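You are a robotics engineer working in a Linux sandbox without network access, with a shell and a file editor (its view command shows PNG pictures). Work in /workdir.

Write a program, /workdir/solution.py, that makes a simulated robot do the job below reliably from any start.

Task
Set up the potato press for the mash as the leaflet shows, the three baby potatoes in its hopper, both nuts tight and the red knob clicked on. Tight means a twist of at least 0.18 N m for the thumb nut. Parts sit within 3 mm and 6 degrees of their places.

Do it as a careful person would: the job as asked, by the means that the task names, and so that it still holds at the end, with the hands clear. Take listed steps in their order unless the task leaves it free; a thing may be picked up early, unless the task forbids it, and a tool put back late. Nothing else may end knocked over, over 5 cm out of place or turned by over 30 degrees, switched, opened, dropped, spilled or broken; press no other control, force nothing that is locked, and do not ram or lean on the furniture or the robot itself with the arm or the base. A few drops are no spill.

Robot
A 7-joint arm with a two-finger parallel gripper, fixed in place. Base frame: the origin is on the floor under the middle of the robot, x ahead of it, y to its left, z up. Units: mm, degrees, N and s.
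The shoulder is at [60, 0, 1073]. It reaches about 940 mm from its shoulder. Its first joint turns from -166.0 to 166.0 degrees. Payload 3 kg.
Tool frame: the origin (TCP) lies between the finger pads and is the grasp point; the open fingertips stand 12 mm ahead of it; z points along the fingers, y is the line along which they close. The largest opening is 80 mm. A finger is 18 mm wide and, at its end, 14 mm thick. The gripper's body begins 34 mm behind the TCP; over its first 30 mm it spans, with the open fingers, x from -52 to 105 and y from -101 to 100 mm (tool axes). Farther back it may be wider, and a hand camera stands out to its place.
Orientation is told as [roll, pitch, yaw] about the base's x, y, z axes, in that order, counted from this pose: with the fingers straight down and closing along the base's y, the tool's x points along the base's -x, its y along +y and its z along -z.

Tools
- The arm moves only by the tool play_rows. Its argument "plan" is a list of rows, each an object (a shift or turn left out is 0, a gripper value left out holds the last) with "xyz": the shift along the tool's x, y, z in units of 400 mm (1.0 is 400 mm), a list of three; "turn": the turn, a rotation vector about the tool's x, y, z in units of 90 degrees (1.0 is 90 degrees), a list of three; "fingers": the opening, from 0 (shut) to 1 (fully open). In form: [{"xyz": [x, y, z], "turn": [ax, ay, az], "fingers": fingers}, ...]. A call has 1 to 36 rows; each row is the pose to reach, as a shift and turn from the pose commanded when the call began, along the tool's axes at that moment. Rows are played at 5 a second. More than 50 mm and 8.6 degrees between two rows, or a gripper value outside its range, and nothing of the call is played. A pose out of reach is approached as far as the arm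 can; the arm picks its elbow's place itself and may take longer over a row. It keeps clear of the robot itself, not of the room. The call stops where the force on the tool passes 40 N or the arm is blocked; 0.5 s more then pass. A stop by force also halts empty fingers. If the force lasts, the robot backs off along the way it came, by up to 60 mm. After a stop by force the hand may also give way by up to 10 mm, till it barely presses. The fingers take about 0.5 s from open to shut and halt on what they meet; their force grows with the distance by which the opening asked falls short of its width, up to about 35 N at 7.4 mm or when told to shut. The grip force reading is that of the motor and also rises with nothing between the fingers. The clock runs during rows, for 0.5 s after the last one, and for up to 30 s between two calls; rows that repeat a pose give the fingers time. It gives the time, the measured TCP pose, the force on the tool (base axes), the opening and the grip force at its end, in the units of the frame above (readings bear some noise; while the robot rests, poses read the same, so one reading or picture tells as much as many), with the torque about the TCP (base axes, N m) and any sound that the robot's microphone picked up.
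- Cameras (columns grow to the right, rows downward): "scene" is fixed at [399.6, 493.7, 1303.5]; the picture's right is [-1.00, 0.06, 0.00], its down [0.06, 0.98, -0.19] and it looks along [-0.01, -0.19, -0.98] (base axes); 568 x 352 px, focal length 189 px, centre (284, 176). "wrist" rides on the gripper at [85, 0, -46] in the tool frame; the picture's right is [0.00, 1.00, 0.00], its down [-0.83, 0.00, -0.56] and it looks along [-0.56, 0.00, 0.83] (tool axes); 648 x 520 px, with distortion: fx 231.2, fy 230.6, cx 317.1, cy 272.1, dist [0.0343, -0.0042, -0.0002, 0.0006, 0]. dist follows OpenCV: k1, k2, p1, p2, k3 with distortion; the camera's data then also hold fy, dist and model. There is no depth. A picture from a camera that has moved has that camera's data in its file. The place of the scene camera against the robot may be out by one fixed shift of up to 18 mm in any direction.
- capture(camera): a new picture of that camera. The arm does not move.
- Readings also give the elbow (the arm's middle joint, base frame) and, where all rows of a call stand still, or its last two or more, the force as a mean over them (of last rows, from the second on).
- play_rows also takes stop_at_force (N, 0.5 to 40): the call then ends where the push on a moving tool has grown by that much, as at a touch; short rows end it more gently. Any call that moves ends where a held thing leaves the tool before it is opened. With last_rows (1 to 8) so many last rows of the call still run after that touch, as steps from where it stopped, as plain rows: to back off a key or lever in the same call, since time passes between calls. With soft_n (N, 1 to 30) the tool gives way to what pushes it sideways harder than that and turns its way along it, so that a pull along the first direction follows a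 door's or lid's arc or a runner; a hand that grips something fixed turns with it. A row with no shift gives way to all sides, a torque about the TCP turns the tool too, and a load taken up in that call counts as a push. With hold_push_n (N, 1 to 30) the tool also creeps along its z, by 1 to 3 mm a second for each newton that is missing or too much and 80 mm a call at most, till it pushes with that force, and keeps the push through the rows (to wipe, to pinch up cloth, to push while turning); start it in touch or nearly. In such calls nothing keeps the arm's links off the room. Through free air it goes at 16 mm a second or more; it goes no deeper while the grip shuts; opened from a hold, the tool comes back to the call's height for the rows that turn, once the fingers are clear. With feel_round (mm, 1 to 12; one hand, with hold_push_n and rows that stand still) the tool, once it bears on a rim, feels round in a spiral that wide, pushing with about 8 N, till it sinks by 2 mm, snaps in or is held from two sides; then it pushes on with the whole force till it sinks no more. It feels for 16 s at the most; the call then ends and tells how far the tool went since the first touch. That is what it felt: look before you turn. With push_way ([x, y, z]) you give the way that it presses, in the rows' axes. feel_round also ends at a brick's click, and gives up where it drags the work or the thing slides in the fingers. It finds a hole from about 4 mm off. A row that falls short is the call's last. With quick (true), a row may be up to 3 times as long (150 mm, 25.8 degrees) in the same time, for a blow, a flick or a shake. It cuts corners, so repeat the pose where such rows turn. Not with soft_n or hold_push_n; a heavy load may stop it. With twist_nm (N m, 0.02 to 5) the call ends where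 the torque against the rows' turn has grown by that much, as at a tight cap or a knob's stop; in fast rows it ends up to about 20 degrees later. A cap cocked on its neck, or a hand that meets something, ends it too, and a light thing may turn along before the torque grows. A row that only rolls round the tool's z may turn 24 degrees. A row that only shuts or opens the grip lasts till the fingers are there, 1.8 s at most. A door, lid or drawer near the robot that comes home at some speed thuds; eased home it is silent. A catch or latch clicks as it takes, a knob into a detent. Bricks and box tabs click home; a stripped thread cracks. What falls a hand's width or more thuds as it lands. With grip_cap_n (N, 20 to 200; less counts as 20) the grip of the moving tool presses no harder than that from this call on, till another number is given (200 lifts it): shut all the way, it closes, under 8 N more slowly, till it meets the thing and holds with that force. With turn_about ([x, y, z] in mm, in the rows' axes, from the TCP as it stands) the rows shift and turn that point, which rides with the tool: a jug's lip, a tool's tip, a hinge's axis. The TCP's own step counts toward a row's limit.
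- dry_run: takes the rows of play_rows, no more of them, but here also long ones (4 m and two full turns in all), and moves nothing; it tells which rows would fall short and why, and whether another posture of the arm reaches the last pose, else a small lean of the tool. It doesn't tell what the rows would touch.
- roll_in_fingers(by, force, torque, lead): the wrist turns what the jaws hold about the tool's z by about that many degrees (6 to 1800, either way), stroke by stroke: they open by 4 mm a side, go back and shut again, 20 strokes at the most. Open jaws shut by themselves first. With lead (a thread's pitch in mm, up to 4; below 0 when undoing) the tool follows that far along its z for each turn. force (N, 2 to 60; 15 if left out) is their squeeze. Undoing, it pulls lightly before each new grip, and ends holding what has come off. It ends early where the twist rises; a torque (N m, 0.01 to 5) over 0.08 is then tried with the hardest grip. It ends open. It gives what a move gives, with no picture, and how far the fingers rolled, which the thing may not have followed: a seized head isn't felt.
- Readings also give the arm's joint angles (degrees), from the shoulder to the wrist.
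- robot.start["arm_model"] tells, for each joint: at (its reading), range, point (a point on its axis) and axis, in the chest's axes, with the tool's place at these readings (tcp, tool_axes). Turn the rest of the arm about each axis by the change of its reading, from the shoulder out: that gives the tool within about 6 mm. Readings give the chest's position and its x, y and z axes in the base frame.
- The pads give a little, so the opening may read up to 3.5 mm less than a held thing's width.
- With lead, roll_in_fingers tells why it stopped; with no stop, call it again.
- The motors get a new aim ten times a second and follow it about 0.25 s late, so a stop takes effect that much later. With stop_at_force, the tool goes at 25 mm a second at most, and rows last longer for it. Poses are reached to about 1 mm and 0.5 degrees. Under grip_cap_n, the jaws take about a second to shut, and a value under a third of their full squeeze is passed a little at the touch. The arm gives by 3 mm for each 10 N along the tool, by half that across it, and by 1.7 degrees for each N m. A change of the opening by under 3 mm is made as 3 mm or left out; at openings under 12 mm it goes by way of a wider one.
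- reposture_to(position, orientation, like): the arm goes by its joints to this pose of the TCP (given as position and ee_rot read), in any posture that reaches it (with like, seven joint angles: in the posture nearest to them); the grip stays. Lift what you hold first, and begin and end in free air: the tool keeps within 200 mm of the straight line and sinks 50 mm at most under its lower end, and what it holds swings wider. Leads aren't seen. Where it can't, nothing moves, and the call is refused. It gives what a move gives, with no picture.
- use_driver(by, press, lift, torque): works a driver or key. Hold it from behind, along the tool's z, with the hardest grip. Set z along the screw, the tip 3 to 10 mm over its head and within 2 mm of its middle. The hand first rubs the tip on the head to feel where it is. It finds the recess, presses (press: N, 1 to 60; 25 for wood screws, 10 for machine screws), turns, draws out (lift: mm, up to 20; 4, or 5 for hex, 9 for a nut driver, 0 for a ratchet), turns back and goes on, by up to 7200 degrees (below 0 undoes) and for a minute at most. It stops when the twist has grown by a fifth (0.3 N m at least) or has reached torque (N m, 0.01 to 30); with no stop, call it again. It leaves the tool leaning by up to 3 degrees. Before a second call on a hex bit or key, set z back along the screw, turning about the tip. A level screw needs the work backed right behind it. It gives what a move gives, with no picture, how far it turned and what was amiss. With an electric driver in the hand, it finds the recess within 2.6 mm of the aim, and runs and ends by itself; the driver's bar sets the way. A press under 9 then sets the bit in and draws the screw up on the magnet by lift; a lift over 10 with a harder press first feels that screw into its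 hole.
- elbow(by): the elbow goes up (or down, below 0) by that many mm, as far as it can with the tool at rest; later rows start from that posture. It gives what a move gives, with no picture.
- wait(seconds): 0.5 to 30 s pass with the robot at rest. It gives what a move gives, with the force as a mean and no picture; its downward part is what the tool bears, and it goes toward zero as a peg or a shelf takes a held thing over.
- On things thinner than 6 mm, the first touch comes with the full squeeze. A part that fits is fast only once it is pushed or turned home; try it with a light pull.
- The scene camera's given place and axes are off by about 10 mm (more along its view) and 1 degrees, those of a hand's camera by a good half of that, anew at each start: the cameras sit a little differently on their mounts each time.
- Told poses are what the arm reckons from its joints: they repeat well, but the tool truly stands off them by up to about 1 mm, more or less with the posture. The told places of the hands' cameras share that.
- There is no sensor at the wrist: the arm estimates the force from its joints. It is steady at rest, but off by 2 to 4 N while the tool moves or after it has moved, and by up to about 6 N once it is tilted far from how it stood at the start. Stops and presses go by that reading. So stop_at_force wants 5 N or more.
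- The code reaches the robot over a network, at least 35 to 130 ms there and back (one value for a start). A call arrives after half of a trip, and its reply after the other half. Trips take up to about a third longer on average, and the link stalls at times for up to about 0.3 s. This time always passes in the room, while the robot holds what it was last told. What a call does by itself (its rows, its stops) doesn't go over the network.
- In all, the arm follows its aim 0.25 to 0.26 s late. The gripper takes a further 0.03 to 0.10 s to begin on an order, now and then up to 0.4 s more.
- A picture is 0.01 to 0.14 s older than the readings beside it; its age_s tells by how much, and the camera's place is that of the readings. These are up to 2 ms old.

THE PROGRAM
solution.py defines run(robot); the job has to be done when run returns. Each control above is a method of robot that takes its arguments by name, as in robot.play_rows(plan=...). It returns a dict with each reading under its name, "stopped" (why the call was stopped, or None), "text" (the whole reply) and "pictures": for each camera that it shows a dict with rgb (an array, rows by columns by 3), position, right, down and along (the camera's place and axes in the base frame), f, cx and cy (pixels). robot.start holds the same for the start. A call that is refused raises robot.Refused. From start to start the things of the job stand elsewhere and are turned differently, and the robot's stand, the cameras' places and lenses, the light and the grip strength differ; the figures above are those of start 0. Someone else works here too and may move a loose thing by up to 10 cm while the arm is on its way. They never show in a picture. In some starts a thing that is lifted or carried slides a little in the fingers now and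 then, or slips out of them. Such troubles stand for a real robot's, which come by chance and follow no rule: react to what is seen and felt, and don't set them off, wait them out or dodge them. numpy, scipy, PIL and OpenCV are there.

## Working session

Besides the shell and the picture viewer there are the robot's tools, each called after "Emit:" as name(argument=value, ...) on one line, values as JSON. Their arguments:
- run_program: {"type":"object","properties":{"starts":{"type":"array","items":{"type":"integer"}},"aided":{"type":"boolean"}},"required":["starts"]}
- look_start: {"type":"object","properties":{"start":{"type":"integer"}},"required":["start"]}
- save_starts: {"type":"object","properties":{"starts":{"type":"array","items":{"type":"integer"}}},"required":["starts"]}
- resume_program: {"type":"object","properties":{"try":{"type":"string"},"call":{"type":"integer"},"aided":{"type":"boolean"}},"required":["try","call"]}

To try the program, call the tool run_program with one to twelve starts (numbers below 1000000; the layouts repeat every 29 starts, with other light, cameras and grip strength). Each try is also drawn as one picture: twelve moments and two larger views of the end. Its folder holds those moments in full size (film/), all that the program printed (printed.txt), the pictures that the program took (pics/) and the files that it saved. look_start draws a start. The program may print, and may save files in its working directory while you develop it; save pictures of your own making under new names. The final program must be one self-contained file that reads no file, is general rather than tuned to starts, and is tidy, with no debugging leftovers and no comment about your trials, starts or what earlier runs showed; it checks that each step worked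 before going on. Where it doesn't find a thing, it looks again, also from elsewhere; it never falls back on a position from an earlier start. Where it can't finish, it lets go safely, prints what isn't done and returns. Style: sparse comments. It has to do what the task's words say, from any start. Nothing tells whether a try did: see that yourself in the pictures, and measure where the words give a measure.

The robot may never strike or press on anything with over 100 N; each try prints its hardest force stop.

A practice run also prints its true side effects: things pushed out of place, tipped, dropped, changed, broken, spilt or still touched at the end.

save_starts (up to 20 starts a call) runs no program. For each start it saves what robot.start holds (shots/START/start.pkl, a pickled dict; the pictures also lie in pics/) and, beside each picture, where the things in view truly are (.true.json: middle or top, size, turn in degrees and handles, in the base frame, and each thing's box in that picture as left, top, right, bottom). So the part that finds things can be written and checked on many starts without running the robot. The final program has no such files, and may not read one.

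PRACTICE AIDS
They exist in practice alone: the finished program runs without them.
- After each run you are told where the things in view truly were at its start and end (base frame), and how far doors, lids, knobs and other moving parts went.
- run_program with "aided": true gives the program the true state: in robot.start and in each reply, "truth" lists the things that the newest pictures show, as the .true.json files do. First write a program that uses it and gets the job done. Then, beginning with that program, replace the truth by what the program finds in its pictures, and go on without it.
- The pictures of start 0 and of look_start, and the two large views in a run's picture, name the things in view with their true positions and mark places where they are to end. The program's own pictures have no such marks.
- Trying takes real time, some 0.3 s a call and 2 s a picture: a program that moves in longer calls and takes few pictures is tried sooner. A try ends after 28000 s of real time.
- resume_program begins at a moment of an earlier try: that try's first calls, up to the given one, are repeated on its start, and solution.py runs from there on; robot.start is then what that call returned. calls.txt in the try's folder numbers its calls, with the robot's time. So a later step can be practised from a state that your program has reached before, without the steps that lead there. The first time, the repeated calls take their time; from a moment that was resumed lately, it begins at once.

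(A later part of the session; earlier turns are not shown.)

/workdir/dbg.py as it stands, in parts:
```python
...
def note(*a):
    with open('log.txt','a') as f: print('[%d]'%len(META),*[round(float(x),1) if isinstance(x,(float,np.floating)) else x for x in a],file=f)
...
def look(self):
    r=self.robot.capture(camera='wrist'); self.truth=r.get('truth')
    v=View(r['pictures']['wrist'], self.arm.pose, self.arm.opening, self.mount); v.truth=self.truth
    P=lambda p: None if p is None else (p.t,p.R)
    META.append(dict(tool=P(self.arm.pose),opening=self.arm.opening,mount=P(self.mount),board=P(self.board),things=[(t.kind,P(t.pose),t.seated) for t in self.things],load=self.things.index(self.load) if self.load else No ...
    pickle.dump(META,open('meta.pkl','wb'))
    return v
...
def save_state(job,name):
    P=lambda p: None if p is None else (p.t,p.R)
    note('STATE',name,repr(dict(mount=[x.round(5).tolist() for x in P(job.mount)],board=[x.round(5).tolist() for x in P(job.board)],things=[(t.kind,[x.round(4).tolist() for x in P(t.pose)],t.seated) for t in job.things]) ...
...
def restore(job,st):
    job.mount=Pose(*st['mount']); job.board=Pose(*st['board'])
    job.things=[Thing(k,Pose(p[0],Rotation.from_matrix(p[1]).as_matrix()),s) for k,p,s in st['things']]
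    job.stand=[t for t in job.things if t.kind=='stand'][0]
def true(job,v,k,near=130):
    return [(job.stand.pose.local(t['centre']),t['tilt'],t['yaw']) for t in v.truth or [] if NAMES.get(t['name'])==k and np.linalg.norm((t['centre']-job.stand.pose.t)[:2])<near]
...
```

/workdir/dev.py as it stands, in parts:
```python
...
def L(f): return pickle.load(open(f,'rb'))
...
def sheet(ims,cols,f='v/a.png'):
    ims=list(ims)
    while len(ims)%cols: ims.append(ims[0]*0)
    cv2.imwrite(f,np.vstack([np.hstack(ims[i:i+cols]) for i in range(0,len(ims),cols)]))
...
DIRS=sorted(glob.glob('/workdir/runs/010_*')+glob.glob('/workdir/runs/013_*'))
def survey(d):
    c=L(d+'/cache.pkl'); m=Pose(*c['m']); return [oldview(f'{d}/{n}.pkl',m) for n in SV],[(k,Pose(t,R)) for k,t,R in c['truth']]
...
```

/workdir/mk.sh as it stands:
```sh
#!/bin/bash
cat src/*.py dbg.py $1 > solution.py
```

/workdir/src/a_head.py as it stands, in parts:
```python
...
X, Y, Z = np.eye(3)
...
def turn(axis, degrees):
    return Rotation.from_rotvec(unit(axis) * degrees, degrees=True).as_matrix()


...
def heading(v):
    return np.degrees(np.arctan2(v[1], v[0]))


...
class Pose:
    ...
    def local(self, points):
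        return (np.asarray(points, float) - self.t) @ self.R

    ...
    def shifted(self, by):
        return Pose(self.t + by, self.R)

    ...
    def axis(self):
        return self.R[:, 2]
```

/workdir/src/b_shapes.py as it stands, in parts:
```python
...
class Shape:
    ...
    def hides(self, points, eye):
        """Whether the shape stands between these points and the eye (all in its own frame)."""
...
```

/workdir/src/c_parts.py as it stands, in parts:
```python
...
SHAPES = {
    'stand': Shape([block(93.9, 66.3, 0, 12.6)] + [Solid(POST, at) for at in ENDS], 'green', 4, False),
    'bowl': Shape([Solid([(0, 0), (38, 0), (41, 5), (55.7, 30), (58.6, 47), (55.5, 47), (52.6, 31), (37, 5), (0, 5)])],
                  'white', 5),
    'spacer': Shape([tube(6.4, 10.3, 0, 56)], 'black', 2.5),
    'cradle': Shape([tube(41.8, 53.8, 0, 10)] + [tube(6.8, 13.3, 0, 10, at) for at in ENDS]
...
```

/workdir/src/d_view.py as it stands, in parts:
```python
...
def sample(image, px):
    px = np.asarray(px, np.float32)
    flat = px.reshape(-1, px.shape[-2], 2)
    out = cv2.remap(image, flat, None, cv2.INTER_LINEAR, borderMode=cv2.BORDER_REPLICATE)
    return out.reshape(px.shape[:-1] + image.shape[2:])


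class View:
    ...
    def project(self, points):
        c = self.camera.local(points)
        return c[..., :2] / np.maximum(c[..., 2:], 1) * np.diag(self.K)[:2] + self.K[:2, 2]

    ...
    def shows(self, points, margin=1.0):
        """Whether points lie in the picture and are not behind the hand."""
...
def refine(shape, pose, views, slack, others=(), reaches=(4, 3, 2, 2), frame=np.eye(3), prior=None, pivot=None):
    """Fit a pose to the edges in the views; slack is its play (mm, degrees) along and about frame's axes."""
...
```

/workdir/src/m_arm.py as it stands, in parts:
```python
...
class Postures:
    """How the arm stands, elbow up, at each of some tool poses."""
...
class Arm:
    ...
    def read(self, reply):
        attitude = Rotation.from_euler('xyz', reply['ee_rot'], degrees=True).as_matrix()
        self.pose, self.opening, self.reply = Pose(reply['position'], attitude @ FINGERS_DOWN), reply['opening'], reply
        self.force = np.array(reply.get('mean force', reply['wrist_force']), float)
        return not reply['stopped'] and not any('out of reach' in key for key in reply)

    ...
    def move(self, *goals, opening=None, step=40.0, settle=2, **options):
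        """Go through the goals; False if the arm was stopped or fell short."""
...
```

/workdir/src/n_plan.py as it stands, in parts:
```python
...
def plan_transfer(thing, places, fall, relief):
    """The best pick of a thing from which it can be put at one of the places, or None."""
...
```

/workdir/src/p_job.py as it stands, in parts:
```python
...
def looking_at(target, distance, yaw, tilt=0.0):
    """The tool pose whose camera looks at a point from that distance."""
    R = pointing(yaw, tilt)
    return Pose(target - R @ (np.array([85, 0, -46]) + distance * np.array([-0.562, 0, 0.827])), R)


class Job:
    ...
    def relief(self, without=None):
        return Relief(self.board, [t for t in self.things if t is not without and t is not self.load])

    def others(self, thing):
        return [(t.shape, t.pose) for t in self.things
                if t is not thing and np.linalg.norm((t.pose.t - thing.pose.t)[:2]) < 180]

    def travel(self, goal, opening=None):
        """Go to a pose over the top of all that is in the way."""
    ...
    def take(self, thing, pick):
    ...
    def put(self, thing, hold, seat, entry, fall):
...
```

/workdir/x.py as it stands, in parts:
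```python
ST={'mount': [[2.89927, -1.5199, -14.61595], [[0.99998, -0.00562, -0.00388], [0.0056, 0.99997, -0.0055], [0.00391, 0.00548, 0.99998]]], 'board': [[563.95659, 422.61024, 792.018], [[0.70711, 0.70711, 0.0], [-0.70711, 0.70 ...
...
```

Emit:
resume_program(try="runs/021_start0", call=242, aided=true)

```text
start 0: the program ran to its end; ended at 555 s after 34 calls; force stops 0; side effects: none; picture: runs/022_start0/film.png
truly, at the start (base frame, mm): catch bowl middle [366.0, 713.0, 815.0], turned -45.0 degrees; black spacer middle [593.0, 253.0, 820.0], turned -45.0 degrees; black spacer middle [574.0, 219.0, 820.0], turned -150.0 degrees; hopper cradle middle [769.0, 324.0, 797.0], turned -45.0 degrees; steel hopper middle [476.0, 610.0, 829.0], turned -45.0 degrees; ricing disc middle [217.0, 674.0, 804.0], turned 2.0 degrees; boiled baby potato middle [307.0, 527.0, 806.0], turned -47.0 degrees; boiled baby potato middle [392.0, 534.0, 806.0], turned 23.0 degrees; boiled baby potato middle [388.0, 471.0, 806.0], turned 92.0 degrees; plunger middle [833.0, 175.0, 838.0], turned -45.0 degrees; cross bar middle [687.0, 255.0, 798.0], turned -45.0 degrees; guide bush middle [706.0, 439.0, 801.0], turned -69.0 degrees; thumb nut middle [718.0, 127.0, 799.0], turned -45.0 degrees; thumb nut middle [817.0, 45.0, 787.0], turned -96.0 degrees; palm knob middle [902.0, 244.0, 805.0], turned -45.0 degrees; press stand middle [564.0, 423.0, 881.0], turned -45.0 degrees
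truly, at the end (base frame, mm): catch bowl middle [565.0, 423.0, 829.0], turned -75.0 degrees; black spacer middle [510.0, 476.0, 834.0], turned -24.0 degrees; black spacer middle [618.0, 369.0, 834.0], turned -146.0 degrees; hopper cradle middle [565.0, 422.0, 867.0], turned -45.0 degrees; steel hopper middle [565.0, 423.0, 901.0], turned -54.0 degrees; plunger middle [565.0, 422.0, 955.0], turned -2.0 degrees; cross bar middle [564.0, 423.0, 955.0], turned -45.0 degrees; guide bush middle [564.0, 422.0, 960.0], turned -66.0 degrees; thumb nut middle [618.0, 369.0, 968.0], turned -95.0 degrees; thumb nut middle [817.0, 45.0, 787.0], turned -96.0 degrees; press stand middle [564.0, 423.0, 881.0], turned -45.0 degrees; long pastry board middle [564.0, 423.0, 786.0], turned -45.0 degrees; measuring jug middle [834.0, 503.0, 833.0], turned -20.0 degrees; small glass bowl middle [956.0, 435.0, 801.0], turned -45.0 degrees; tub lid middle [955.0, 539.0, 832.0], turned -59.0 degrees; cream cheese tub middle [955.0, 539.0, 806.0], turned -59.0 degrees
```

```bash
cd /workdir && grep -v "STATE\|^chest\|^elbow" runs/022_start0/log.txt | cut -c1-700
```

```text
[1] start yaw 65.8 Mz 0.15 40.5   [-69.0, -45.0]
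[1] free -6 yaw 71.9 Mz 0.11 40.5   
[1] free -6 yaw 78.2 Mz 0.15 40.5   
[1] free 2 yaw 75.9 Mz 0.07 40.5   
[1] free 2 yaw 73.9 Mz 0.04 40.5   
[1] free 2 yaw 72.0 Mz 0.26 40.5   
[1] free 2 yaw 70.0 Mz 0.14 40.5   
[2] shut yaw 70.0 Mz 0.09 25.6   [-69.0, -45.0]
[2] +2 yaw 68.1 Mz 0.28 25.5   
[3] +2 yaw 66.4 Mz 0.24 25.5   [-69.0, -45.0]
[3] +2 yaw 64.4 Mz 0.29 25.5   
[4] +2 yaw 62.4 Mz 0.30 25.5   [-72.0, -45.0]
[4] +2 yaw 60.4 Mz 0.45 25.5   
[5] +2 yaw 58.5 Mz 0.51 25.5   [-75.0, -45.0]
[5] +2 yaw 56.5 Mz 0.41 25.5   
[6] +2 yaw 54.6 Mz 0.38 25.5   [-79.0, -45.0]
[6] +2 yaw 52.6 Mz 0.52 25.5   
[7] +2 yaw 50.7 Mz 0.57 25.5   [-83.0, -45.0]
[7] +2 yaw 48.4 Mz 0.63 25.5   
[8] +2 yaw 46.6 Mz 0.54 25.5   [-86.0, -45.0]
[8] +2 yaw 44.6 Mz 0.38 25.5   
[9] +2 yaw 42.5 Mz 0.49 25.5   [-90.0, -45.0]
[10] +40 yaw 2.6 Mz 0.50 25.8   [-95.0, -45.0]
[11] open yaw 2.1 Mz 0.11 39.8   [-95.0, -45.0]
```

```bash
cd /workdir && tail -1 runs/022_start0/calls.txt; cat > x4.py <<'E'
def run(robot):
    job=Job(robot); restore(job,ST); arm=job.arm; S=job.stand.pose
    get=lambda k,seated=False:[t for t in job.things if t.kind==k and t.seated==seated][0]
    m=[]
    for i in range(8): arm.read(robot.wait(seconds=.5 if i<5 else 3)); m.append(arm.reply['moment'][2])
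    note(str(m))
    get('nut').pose=S@Pose((76,0,169)); get('nut').seated=True
    arm.move(arm.pose.shifted(50*Z))
    pl=get('plunger',True); vs=[]; out=heading(job.board.R[:,1])
    for yaw,tilt in ((45,0),(-45,0)):
        job.travel(looking_at(S((0,0,195)),150,out+yaw,tilt),80); vs.append(job.look())
    pl.pose=refine(pl.shape,pl.pose,vs,[2,2,4,3,3,.01],job.others(pl),(8,6,4,3,2,2)); note('plunger',S.local(pl.middle),pl.pose.axis@S.R*57,S.local(pl.pose((0,0,92))),true(job,vs[-1],'plunger'))
    th=get('knob'); top=pl.pose((0,0,92)); seat=Pose(top+2*Z,S.R)
    c=plan_transfer(th,[seat@Pose(R=turn(Z,a)) for a in range(0,360,10)],3,job.relief(th)); note('lean',Postures([c.tool]).lean)
    job.take(th,c); tool=job.put(th,c.hold,seat,210,3)
    def rep(s):
        v=job.look(); note(s,S.local((arm.pose@job.held).t),arm.force,arm.opening,arm.reply.get('heard'),(arm.reply['stopped'] or '')[:50],true(job,v,'knob'),true(job,v,'plunger'))
    rep('above')
    arm.move(tool.shifted(Z*-25),stop_at_force=5,step=1); rep('touch')
    save_state(job,'knob on')
    for f in (8,12,16,20,25,30):
        arm.read(robot.play_rows(plan=[{}]*8,hold_push_n=f,push_way=(-Z@arm.pose.R).tolist())); rep(f)
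        if arm.reply.get('heard'): break
E
cat st1.py x4.py > x.py; ./mk.sh x.py
```

```text
276 554.9 s capture
```

Emit:
resume_program(try="runs/022_start0", call=276, aided=true)

```text
start 0: the program ran to its end; ended at 614 s after 36 calls; force stops 0; side effects: press knob is still touched; picture: runs/023_start0/film.png
truly, at the start (base frame, mm): catch bowl middle [366.0, 713.0, 815.0], turned -45.0 degrees; black spacer middle [593.0, 253.0, 820.0], turned -45.0 degrees; black spacer middle [574.0, 219.0, 820.0], turned -150.0 degrees; hopper cradle middle [769.0, 324.0, 797.0], turned -45.0 degrees; steel hopper middle [476.0, 610.0, 829.0], turned -45.0 degrees; ricing disc middle [217.0, 674.0, 804.0], turned 2.0 degrees; boiled baby potato middle [307.0, 527.0, 806.0], turned -47.0 degrees; boiled baby potato middle [392.0, 534.0, 806.0], turned 23.0 degrees; boiled baby potato middle [388.0, 471.0, 806.0], turned 92.0 degrees; plunger middle [833.0, 175.0, 838.0], turned -45.0 degrees; cross bar middle [687.0, 255.0, 798.0], turned -45.0 degrees; guide bush middle [706.0, 439.0, 801.0], turned -69.0 degrees; thumb nut middle [718.0, 127.0, 799.0], turned -45.0 degrees; thumb nut middle [817.0, 45.0, 787.0], turned -96.0 degrees; palm knob middle [902.0, 244.0, 805.0], turned -45.0 degrees; press stand middle [564.0, 423.0, 881.0], turned -45.0 degrees
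truly, at the end (base frame, mm): catch bowl middle [565.0, 423.0, 829.0], turned -75.0 degrees; black spacer middle [510.0, 476.0, 834.0], turned -24.0 degrees; black spacer middle [618.0, 369.0, 834.0], turned -146.0 degrees; hopper cradle middle [565.0, 422.0, 867.0], turned -45.0 degrees; steel hopper middle [565.0, 423.0, 901.0], turned -54.0 degrees; ricing disc middle [565.0, 423.0, 887.0], turned -54.0 degrees; plunger middle [564.0, 423.0, 955.0], turned -2.0 degrees; cross bar middle [564.0, 423.0, 955.0], turned -45.0 degrees; thumb nut middle [618.0, 369.0, 968.0], turned -95.0 degrees; thumb nut middle [817.0, 45.0, 787.0], turned -96.0 degrees; palm knob middle [565.0, 423.0, 1004.0], turned -25.0 degrees; press stand middle [564.0, 423.0, 881.0], turned -45.0 degrees; long pastry board middle [564.0, 423.0, 786.0], turned -45.0 degrees; measuring jug middle [834.0, 503.0, 833.0], turned -20.0 degrees; press leaflet middle [637.0, 796.0, 913.0], turned -43.0 degrees; tub lid middle [955.0, 539.0, 832.0], turned -59.0 degrees
```

```bash
cd /workdir && grep -v "STATE\|^chest\|^elbow" runs/023_start0/log.txt | cut -c1-700
```

```text
[0] [0.11, 0.11, 0.11, 0.12, 0.11, 0.11, 0.12, 0.11]
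[2] plunger [  0.6  -0.3 161.8] [ 1.8 -0.1 57. ] [  2.1  -0.4 207.8] [(array([  1.2,   0.3, 163. ]), 2, -2.0)]
[2] lean [35.]
[3] relook [ 1.2 -0.1  0. ]
[3] at grasp True [-0.4 -0.3  0.1]
[3] closed 41.2 35.4
[4] in hand [-0.2  0.6 -0.2] [-0.   0.5  0. ] 41.2
[5] in hand [ 1.8 -0.2 -1.5] [0.7 1.4 0. ] 41.2
[5] stand [ 0.4  0.1 -0. ] [ 0. -0. -0.] rise 0.0
[5] hover error [ 0.4 -0.2  0.1]
[5] down True [ 0.2  0.1 -0.2] [ 2.1  2.6 -1.3] None
[6] above [  2.1  -0.2 209.6] [ 2.1  2.6 -1.3] 41.2 None  [(array([  1.9,  -0.4, 221. ]), 2, -25.0)] [(array([  1.2,   0.3, 163. ]), 2, -2.0)]
[7] touch [  2.1   0.3 202.1] [0.3 2.  1.3] 41.2 None stopped in row 11: the force on the tool changed b [(array([  1.2,   0.3, 214. ]), 2, -25.0)] [(array([  1.2,   0.3, 163. ]), 2, -2.0)]
[8] 8 [  0.8   0.4 200.5] [0.4 1.7 6.1] 41.2 None  [(array([ -0.2,   0.3, 212. ]), 1, -25.0)] [(array([ -0.2,   0.3, 162. ]), 1, -2.0)]
[9] 12 [  1.4   1.3 199.6] [ 0.2  1.6 10.8] 41.2 None  [(array([  0.5,   1. , 211. ]), 1, -25.0)] [(array([  0.5,   1. , 161. ]), 1, -2.0)]
[10] 16 [  1.7   1.4 199.1] [ 0.7  1.3 15.3] 41.2 None  [(array([  0.5,   1. , 211. ]), 1, -25.0)] [(array([  0.5,   1. , 161. ]), 1, -2.0)]
[11] 20 [  1.1   1.3 200. ] [ 0.   1.5 19.6] 41.2 snap  [(array([  0.5,   1. , 212. ]), 1, -25.0)] [(array([ -0.2,   0.3, 163. ]), 1, -2.0)]
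```

```bash
cd /workdir && cat > t5.py <<'E'
from dev import *
import collections
D=collections.defaultdict(list); refs=[]
rng=np.random.default_rng(0)
for di,d in enumerate(DIRS):
    V,T=survey(d); S=dict(T)['stand']; B=Pose([S.t[0],S.t[1],792],turn(Z,round(heading(S.R[:,0])/45)*45))
    allo=[(SHAPES[k],p) for k,p in T]
    def ground(u0,u1,v0,v1,z,n=300):
        out=[]
        for v in V:
            P=B(np.c_[rng.uniform(u0,u1,n),rng.uniform(v0,v1,n),np.full(n,z)]); P=P[v.shows(P,6)&(v.camera.local(P)[:,2]>50)]
            for s,p in allo:
                if len(P): P=P[~s.hides(p.local(P+Z),p.local(v.camera.t))]
            if len(P): out.append(sample(v.smooth,v.project(P)))
        return np.vstack(out)
    bo=ground(-410,410,-138,138,0); ref=np.median(bo,0); refs.append(ref)
    D['board'].append((di,bo)); D['cloth'].append((di,ground(425,560,-145,140,-12,100))); D['table'].append((di,ground(-475,-425,-145,140,-12,100)))
    for k,p in T:
        sh=SHAPES[k]; out=[]
        for v in V:
            eye=p.local(v.camera.t); pts=sh.cloud[rng.choice(len(sh.cloud),min(200,len(sh.cloud)),replace=False)]
            if k=='stand': pts=np.c_[rng.uniform(-90,90,100),rng.uniform(-62,62,100),np.full(100,11)]
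            P=p(pts); 
            if v.camera.local(P)[:,2].min()<50: continue
            # keep points whose pixel lies well inside the silhouette
            m=np.zeros((520,648),np.uint8); q=v.project(p(sh.cloud)).round().astype(int); ok=(q>=0).all(1)&(q<[648,520]).all(1); m[q[ok,1],q[ok,0]]=1
            m=cv2.erode(cv2.morphologyEx(m,cv2.MORPH_CLOSE,np.ones((5,5))),np.ones((3,3)))
            P=P[v.shows(P,6)]
            for s,pp in allo:
                if pp is not p and len(P) and np.linalg.norm(pp.t-p.t)<300: P=P[~s.hides(pp.local(P),pp.local(v.camera.t))]
            if len(P):
                q=v.project(P); q=q[m[q[:,1].round().astype(int),q[:,0].round().astype(int)]>0]
                if len(q): out.append(sample(v.smooth,q))
        if out: D[k].append((di,np.vstack(out)))
    print(d[-2:],ref,[np.median(x[-1][1],0).round() for x in (D['cloth'],D['stand'],D['bowl'],D['potato'])])
pickle.dump((dict(D),refs),open('colours.pkl','wb'))
E
python t5.py; cat > t6.py <<'E'
from dev import *
D,refs=L('colours.pkl')
def feat(c): l=np.log(c+6); return np.c_[l[:,0]-l[:,1],l[:,2]-l[:,1],l.mean(1)]
ims=[]
for k in D:
    F=np.vstack([feat(c)-feat(refs[i][None]) for i,c in D[k]])
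    print(k,len(F),np.percentile(F,[5,25,50,75,95],axis=0).T.round(2).tolist())
    row=[]
    for a,b,ra,rb in ((0,1,(-1.2,.8),(-1.4,1.2)),(1,2,(-1.4,1.2),(-2.2,1))):
        H=np.histogram2d(F[:,b],F[:,a],bins=100,range=(rb,ra))[0][::-1]; H=np.log1p(H/H.max()*100); im=cv2.applyColorMap((H/H.max()*255).astype(np.uint8),cv2.COLORMAP_INFERNO)
        im=cv2.resize(im,(240,240),interpolation=0); cv2.drawMarker(im,(int(-ra[0]/(ra[1]-ra[0])*240),int(rb[1]/(rb[1]-rb[0])*240)),(0,255,0),0,10); row.append(im)
    im=np.hstack(row); cv2.putText(im,k,(4,16),0,.6,(255,255,255)); im[:,-2:]=255; im[-2:]=255; ims.append(im)
sheet(ims,4)
E
python t6.py
```

```text
15 [131.03 108.53  70.59] [array([139., 149., 148.], dtype=float32), array([23., 39., 31.], dtype=float32), array([155., 148., 128.], dtype=float32), array([95., 86., 49.], dtype=float32)]
t2 [151.66 121.54  79.94] [array([163., 165., 169.], dtype=float32), array([32., 53., 46.], dtype=float32), array([200., 193., 180.], dtype=float32), array([150., 138.,  88.], dtype=float32)]
t3 [138.23 106.48  70.14] [array([148., 146., 146.], dtype=float32), array([25., 38., 31.], dtype=float32), array([166., 147., 129.], dtype=float32), array([86., 70., 38.], dtype=float32)]
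33 [161.28 122.09  73.39] [array([161., 150., 140.], dtype=float32), array([58., 95., 78.], dtype=float32), array([177., 165., 144.], dtype=float32), array([80., 64., 33.], dtype=float32)]
34 [164.69 130.07  82.55] [array([197., 198., 196.], dtype=float32), array([36., 55., 44.], dtype=float32), array([201., 187., 163.], dtype=float32), array([215., 201., 132.], dtype=float32)]
35 [152.78 117.19  74.78] [array([155., 150., 146.], dtype=float32), array([29., 42., 33.], dtype=float32), array([218., 208., 190.], dtype=float32), array([106.,  87.,  47.], dtype=float32)]
40 [164.47 129.69  90.94] [array([166., 167., 176.], dtype=float32), array([43., 71., 66.], dtype=float32), array([215., 211., 208.], dtype=float32), array([113.,  94.,  57.], dtype=float32)]
42 [130.77 107.28  76.67] [array([129., 136., 148.], dtype=float32), array([29., 52., 50.], dtype=float32), array([149., 144., 140.], dtype=float32), array([79., 69., 40.], dtype=float32)]
43 [139.14 112.02  76.46] [array([162., 165., 168.], dtype=float32), array([27., 41., 34.], dtype=float32), array([189., 187., 179.], dtype=float32), array([108.,  91.,  53.], dtype=float32)]
50 [191.99 149.02  99.28] [array([191., 185., 187.], dtype=float32), array([ 65., 108.,  98.], dtype=float32), array([227., 215., 201.], dtype=float32), array([116.,  96.,  56.], dtype=float32)]
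52 [152.98 118.29  80.73] [array([161., 159., 164.], dtype=float32), array([27., 39., 32.], dtype=float32), array([188., 169., 157.], dtype=float32), array([108.,  87.,  51.], dtype=float32)]
54 [148.55 123.    84.95] [array([156., 162., 169.], dtype=float32), array([44., 78., 73.], dtype=float32), array([177., 177., 172.], dtype=float32), array([101.,  86.,  50.], dtype=float32)]
55 [136.82 105.89  70.54] [array([122., 118., 121.], dtype=float32), array([46., 82., 75.], dtype=float32), array([160., 151., 140.], dtype=float32), array([101.,  90.,  56.], dtype=float32)]
57 [118.13  89.93  61.47] [array([120., 118., 121.], dtype=float32), array([33., 57., 53.], dtype=float32), array([162., 151., 140.], dtype=float32), array([73., 58., 31.], dtype=float32)]
58 [166.96 126.5   74.96] [array([175., 166., 153.], dtype=float32), array([ 61., 100.,  82.], dtype=float32), array([194., 177., 150.], dtype=float32), array([101.,  79.,  40.], dtype=float32)]
board 27494 [[-0.08, -0.03, 0.01, 0.05, 0.12], [-0.14, -0.05, -0.0, 0.04, 0.11], [-1.0, -0.45, -0.0, 0.2, 0.37]]
cloth 5241 [[-0.26, -0.25, -0.24, -0.22, -0.05], [0.15, 0.38, 0.4, 0.41, 0.43], [-0.05, 0.2, 0.32, 0.43, 0.54]]
table 5196 [[-0.23, -0.2, -0.17, -0.12, 0.02], [-0.01, 0.27, 0.33, 0.36, 0.39], [-1.64, -1.37, -1.17, -0.92, 0.21]]
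bowl 20326 [[-0.24, -0.22, -0.19, -0.12, -0.0], [0.05, 0.24, 0.31, 0.35, 0.39], [-0.39, 0.16, 0.42, 0.63, 0.79]]
spacer 46794 [[-0.29, -0.22, -0.13, -0.04, 0.03], [-0.04, 0.1, 0.27, 0.39, 0.45], [-2.2, -1.44, -1.12, -0.84, -0.46]]
cradle 22817 [[-0.81, -0.77, -0.69, -0.58, -0.37], [0.15, 0.25, 0.28, 0.29, 0.31], [-0.91, -0.47, -0.35, -0.27, -0.12]]
hopper 25062 [[-0.24, -0.15, -0.03, 0.03, 0.09], [-0.12, 0.0, 0.1, 0.3, 0.4], [-1.26, -0.92, -0.69, -0.46, -0.14]]
disc 17760 [[-0.23, -0.21, -0.2, -0.18, -0.13], [0.27, 0.31, 0.33, 0.35, 0.38], [-0.3, -0.08, 0.06, 0.21, 0.55]]
potato 64006 [[-0.19, -0.13, -0.07, -0.04, 0.02], [-0.27, -0.17, -0.11, -0.04, 0.07], [-0.93, -0.55, -0.29, 0.07, 0.53]]
plunger 17286 [[-0.25, -0.22, -0.2, -0.16, -0.08], [0.18, 0.29, 0.34, 0.37, 0.4], [-0.54, -0.28, -0.17, -0.05, 0.2]]
bar 24015 [[-0.82, -0.77, -0.69, -0.59, -0.39], [0.17, 0.26, 0.28, 0.3, 0.32], [-1.2, -0.55, -0.32, -0.22, -0.07]]
bush 18723 [[-0.27, -0.25, -0.24, -0.21, -0.11], [0.19, 0.34, 0.36, 0.38, 0.43], [-0.6, 0.09, 0.45, 0.65, 0.78]]
nut 28757 [[-0.08, 0.01, 0.06, 0.11, 0.24], [-1.11, -0.83, -0.66, -0.5, -0.03], [-1.46, -1.04, -0.78, -0.51, -0.09]]
knob 15722 [[0.39, 0.71, 0.87, 0.94, 1.01], [-0.06, 0.02, 0.09, 0.21, 0.34], [-0.9, -0.66, -0.51, -0.32, 0.08]]
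stand 16343 [[-0.82, -0.74, -0.66, -0.55, -0.39], [0.12, 0.2, 0.27, 0.3, 0.34], [-1.45, -1.15, -0.77, -0.41, -0.18]]
```

View /workdir/v/a.png

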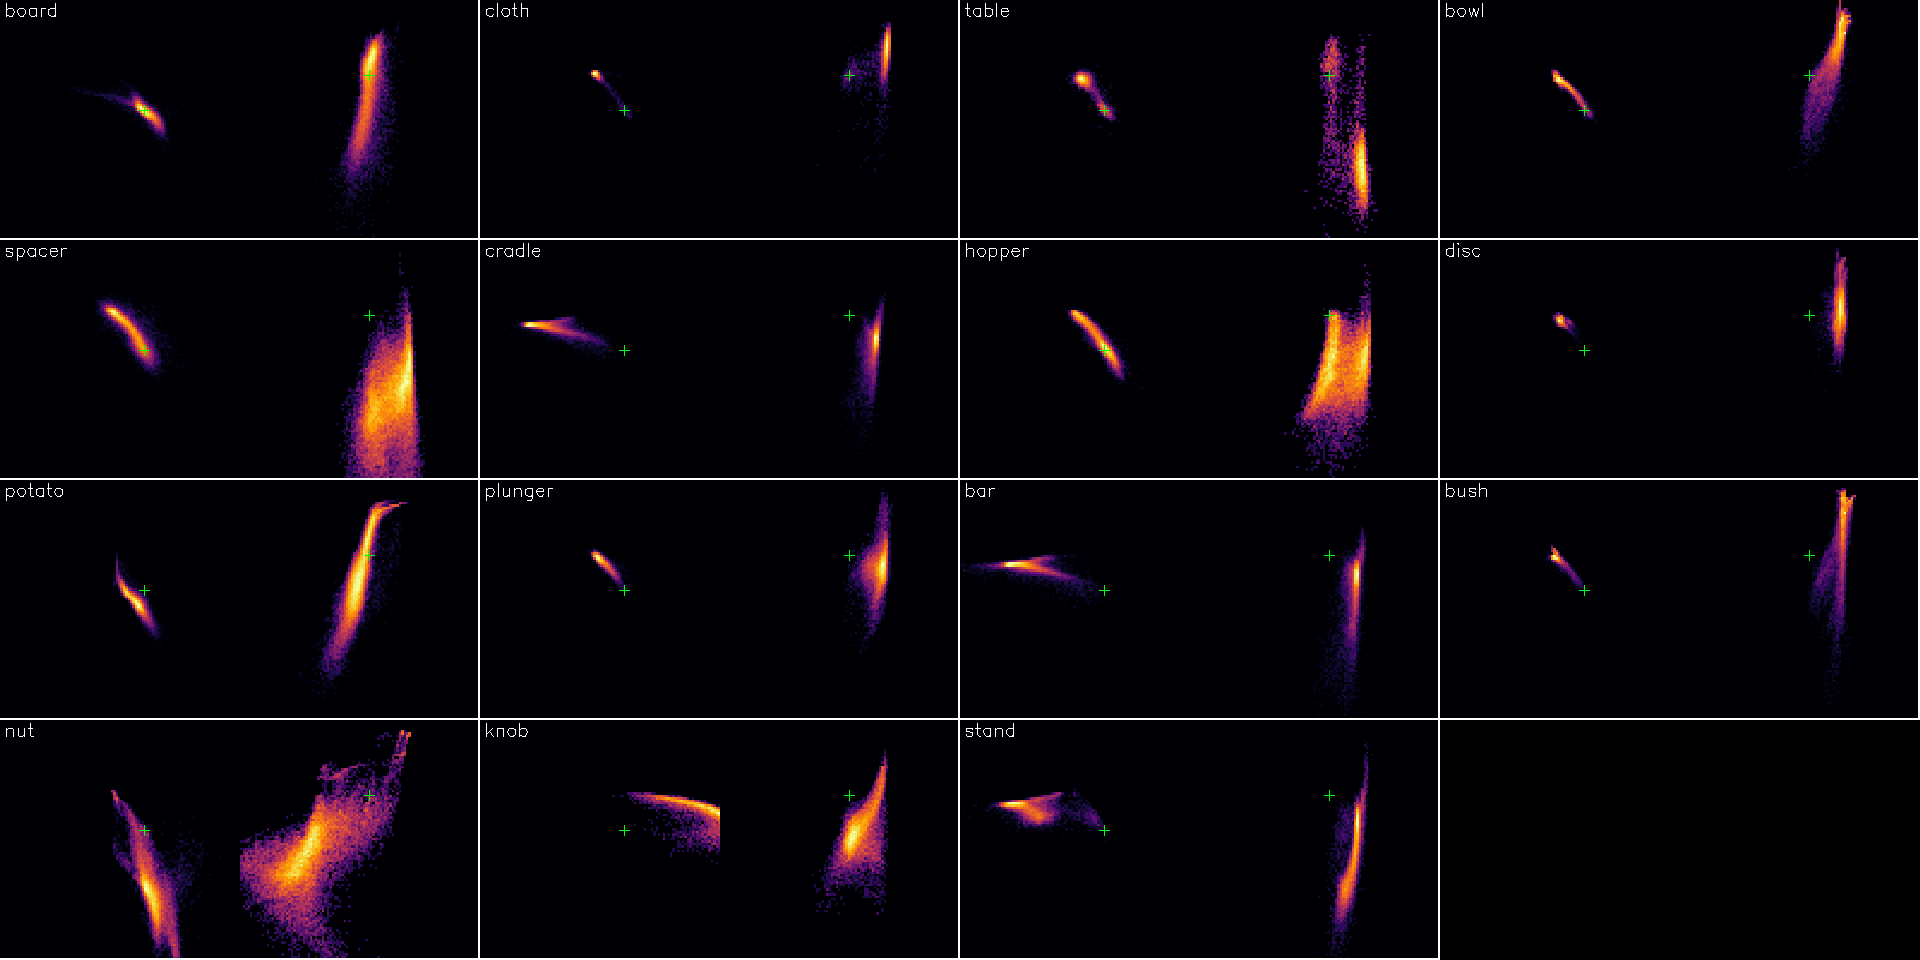

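```bash
cd /workdir && ls && wc -l src/*.py && cat src/a_head.py src/b_shapes.py src/c_parts.py
```

```text
base.py
cal0.py
cam.py
colours.pkl
dbg.py
dev.py
e1.py
e2.py
e3.py
kin.py
m1.py
m2.py
m3.py
m4.py
mk.sh
mont.py
pics
runs
shots
show.py
solution.py
src
st0.py
st1.py
start0
t1.py
t2.py
t3.py
t4.py
t5.py
t6.py
v
x.py
x1.py
x2.py
x3.py
x4.py
   77 src/a_head.py
   85 src/b_shapes.py
   28 src/c_parts.py
  149 src/d_view.py
   36 src/e_calib.py
   97 src/m_arm.py
  154 src/n_plan.py
  113 src/p_job.py
  739 total
"""Assemble the potato press: find each part with the hand camera, fit it, and check that it sits."""
import functools
import itertools
from dataclasses import dataclass, field

import cv2
import numpy as np
from scipy import ndimage
from scipy.optimize import least_squares
from scipy.spatial.transform import Rotation

X, Y, Z = np.eye(3)
FINGERS_DOWN = np.diag([-1.0, 1.0, -1.0])


def unit(v):
    v = np.asarray(v, float)
    return v / np.maximum(np.linalg.norm(v, axis=-1, keepdims=True), 1e-9)


def dot(a, b):
    return (a * b).sum(-1)


def turn(axis, degrees):
    return Rotation.from_rotvec(unit(axis) * degrees, degrees=True).as_matrix()


def turn_vector(R):
    return Rotation.from_matrix(R).as_rotvec(degrees=True)


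def angle(a, b):
    return np.degrees(np.arccos(np.clip(unit(a) @ unit(b), -1, 1)))


def swing(a, b):
    """The least rotation that takes direction a to direction b."""
    axis = np.cross(a, b)
    return turn(axis if np.linalg.norm(axis) > 1e-9 else X, angle(a, b))


def heading(v):
    return np.degrees(np.arctan2(v[1], v[0]))


def wrap(degrees):
    return (degrees + 180) % 360 - 180


class Pose:
    def __init__(self, t=(0, 0, 0), R=np.eye(3)):
        self.t, self.R = np.array(t, float), np.array(R, float)

    def __call__(self, points):
        return np.asarray(points, float) @ self.R.T + self.t

    def __matmul__(self, other):
        return Pose(self(other.t), self.R @ other.R)

    def local(self, points):
        return (np.asarray(points, float) - self.t) @ self.R

    def inverse(self):
        return Pose(-self.t @ self.R, self.R.T)

    def shifted(self, by):
        return Pose(self.t + by, self.R)

    def turned(self, R, about):
        return Pose(about + R @ (self.t - about), R @ self.R)

    @property
    def axis(self):
        return self.R[:, 2]


# ---------------------------------------------------------------- shapes of the parts

class Solid:
    """A closed (radius, height) outline swept round z; with `box`, a block of those half sides."""

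    def __init__(self, outline, at=(0, 0), box=None):
        self.outline, self.at, self.box = np.array(outline, float), np.array([*at, 0.0]), box
        self.low, self.high = self.outline[:, 1].min(), self.outline[:, 1].max()
        size = ((self.outline.max(0) - [0, self.low]) * 4 + 3).astype(int)
        self.section = np.zeros(size[::-1], np.uint8)
        cv2.fillPoly(self.section, [np.round((self.outline - [0, self.low]) * 4).astype(np.int32)], 1)

    def holds(self, points):
        x, y, z = np.moveaxis(points - self.at, -1, 0)
        if self.box:
            return (abs(x) < self.box[0]) & (abs(y) < self.box[1]) & (z > self.low) & (z < self.high)
        col = np.minimum(np.hypot(x, y) * 4 + 0.5, self.section.shape[1] - 1).astype(int)
        row = np.clip((z - self.low) * 4 + 0.5, -1, self.section.shape[0] - 1).astype(int)
        return (self.section[row, col] > 0) & (z > self.low)

    def edges(self, spacing):
        """Samples of the mesh edges: point, direction, the normals of both faces, and length."""
        if self.box:
            ring = np.array([[1, 1], [-1, 1], [-1, -1], [1, -1]]) * self.box
        else:
            count = int(np.clip(self.outline[:, 0].max() * 6.3 / spacing, 24, 72))
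            a = np.arange(count) * 2 * np.pi / count
            ring = np.c_[np.cos(a), np.sin(a)]
        grid = np.array([np.c_[ring * r, np.full(len(ring), z)] for r, z in self.outline]) + self.at
        beside, above = np.roll(grid, -1, 1), np.roll(grid, -1, 0)
        face = unit(np.cross(np.roll(above, -1, 1) - grid, above - beside))
        rows = []
        for end, other in ((beside, np.roll(face, 1, 0)), (above, np.roll(face, 1, 1))):
            for p, q, a, b in zip(*(m.reshape(-1, 3) for m in (grid, end, face, other))):
                length = np.linalg.norm(q - p)
                if length > 0.05 and a.any() and b.any():
                    n = max(1, round(length / spacing))
                    rows += [np.r_[p + (q - p) * (k + 0.5) / n, unit(q - p), a, b, length / n] for k in range(n)]
        return np.array(rows)


def tube(inner, outer, low, high, at=(0, 0)):
    return Solid([(inner, low), (outer, low), (outer, high), (inner, high)], at)


def block(half_x, half_y, low, high, at=(0, 0)):
    return Solid([(0, low), (1, low), (1, high), (0, high)], at, (half_x, half_y))


class Shape:
    """A part's solids, with its origin in the middle of its underside."""

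    def __init__(self, solids, colour=None, spacing=3.0, round_=True):
        self.solids, self.colour, self.round = solids, colour, round_
        rows = np.vstack([s.edges(spacing) for s in solids])
        points, a, b = rows[:, :3], rows[:, 6:9], rows[:, 9:12]
        joined = self.holds(points + 0.9 * a - 0.3 * b) | self.holds(points + 0.9 * b - 0.3 * a)
        rows = rows[~joined]
        self.points, self.along, self.face_a, self.face_b = np.split(rows[:, :12], 4, axis=1)
        self.length = rows[:, 12]
        self.outward = unit(self.face_a + self.face_b)
        self.sharp = (self.face_a * self.face_b).sum(1) < 0.45
        self.height = self.points[:, 2].max()
        self.middle = Z * self.height / 2
        self.radius = np.hypot(*self.points[:, :2].T).max()
        self.reach = np.linalg.norm(self.points - self.middle, axis=1).max()
        grid = np.mgrid[-self.radius:self.radius:3, -self.radius:self.radius:3, 1:self.height:3].reshape(3, -1).T
        self.cloud = np.vstack([self.points, grid[self.holds(grid)]])

    def holds(self, points):
        return np.any([s.holds(points) for s in self.solids], axis=0)

    def hides(self, points, eye):
        """Whether the shape stands between these points and the eye (all in its own frame)."""
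        way = unit(eye - points)
        nearest = ((self.middle - points) * way).sum(1)
        miss = np.linalg.norm(points + nearest[:, None] * way - self.middle, axis=1)
        near = np.flatnonzero((miss < self.reach) & (nearest > -self.reach))
        hidden = np.zeros(len(points), bool)
        if len(near):
            steps = np.maximum(nearest[near] - self.reach, 0.8)[:, None] + np.arange(0, 2 * self.reach, 2.0)
            hidden[near] = self.holds(points[near, None] + steps[..., None] * way[near, None]).any(1)
        return hidden


# Sizes in mm. Heights on the stand count from the board.
POST_X, PLATE_TOP, POST_STEP, POST_TOP = 76.0, 13.8, 157.3, 178.4
BOARD_HALF, BOARD_THICK = np.array([417.0, 143.5]), 12.0
ENDS = ((POST_X, 0), (-POST_X, 0))
POST = [(0, 12.6), (5.3, 12.6), (5.3, POST_STEP), (2.9, POST_STEP), (2.9, POST_TOP - 0.5), (2.4, POST_TOP), (0, POST_TOP)]

SHAPES = {
    'stand': Shape([block(93.9, 66.3, 0, 12.6)] + [Solid(POST, at) for at in ENDS], 'green', 4, False),
    'bowl': Shape([Solid([(0, 0), (38, 0), (41, 5), (55.7, 30), (58.6, 47), (55.5, 47), (52.6, 31), (37, 5), (0, 5)])],
                  'white', 5),
    'spacer': Shape([tube(6.4, 10.3, 0, 56)], 'black', 2.5),
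    'cradle': Shape([tube(41.8, 53.8, 0, 10)] + [tube(6.8, 13.3, 0, 10, at) for at in ENDS]
                    + [block(7, 8.5, 0, 10, (x, 0)) for x in (-59, 59)], 'green', 3, False),
    'hopper': Shape([Solid([(36, 0), (40, 0), (40, 8), (46.4, 8), (46.4, 74.2), (44.2, 74.2), (44.2, 12), (36, 12)])],
                    'steel', 4),
    'disc': Shape([Solid([(0, 0), (42, 0), (42, 3), (3.5, 3), (3.5, 25), (0, 25)])], 'holed', 3),
    'potato': Shape([Solid([(16.5 * np.sin(a), 14.5 - 14.5 * np.cos(a)) for a in np.linspace(0, np.pi, 11)])], 'potato', 3),
    'plunger': Shape([Solid([(0, 0), (41.9, 0), (41.9, 8.4), (41, 9.2), (6, 9.2), (6, 90.4), (4.3, 92.1), (0, 92.1)])],
                     'steel', 3),
    'bar': Shape([tube(11.5, 18, 0, 11.6)] + [tube(3.3, 12, 0, 11.6, at) for at in ENDS]
                 + [block(27, 8.8, 0, 11.6, (x, 0)) for x in (-41, 41)], 'green', 3, False),
    'bush': Shape([Solid([(6.5, 0), (9.6, 0), (9.6, 10.5), (15, 10.5), (15, 19), (6.5, 19)])], 'white', 2),
    'nut': Shape([Solid([(3, 0), (7.3, 0), (7.3, 4.4), (13.2, 4.4), (13.2, 14.1), (3, 14.1)])], 'brass', 2),
    'knob': Shape([Solid([(6, 0), (20.4, 0), (20.8, 13.3), (18.9, 19), (14.7, 23), (7, 26), (0, 26.5), (0, 14), (6, 14)])],
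                  'red', 2.5),
}
```

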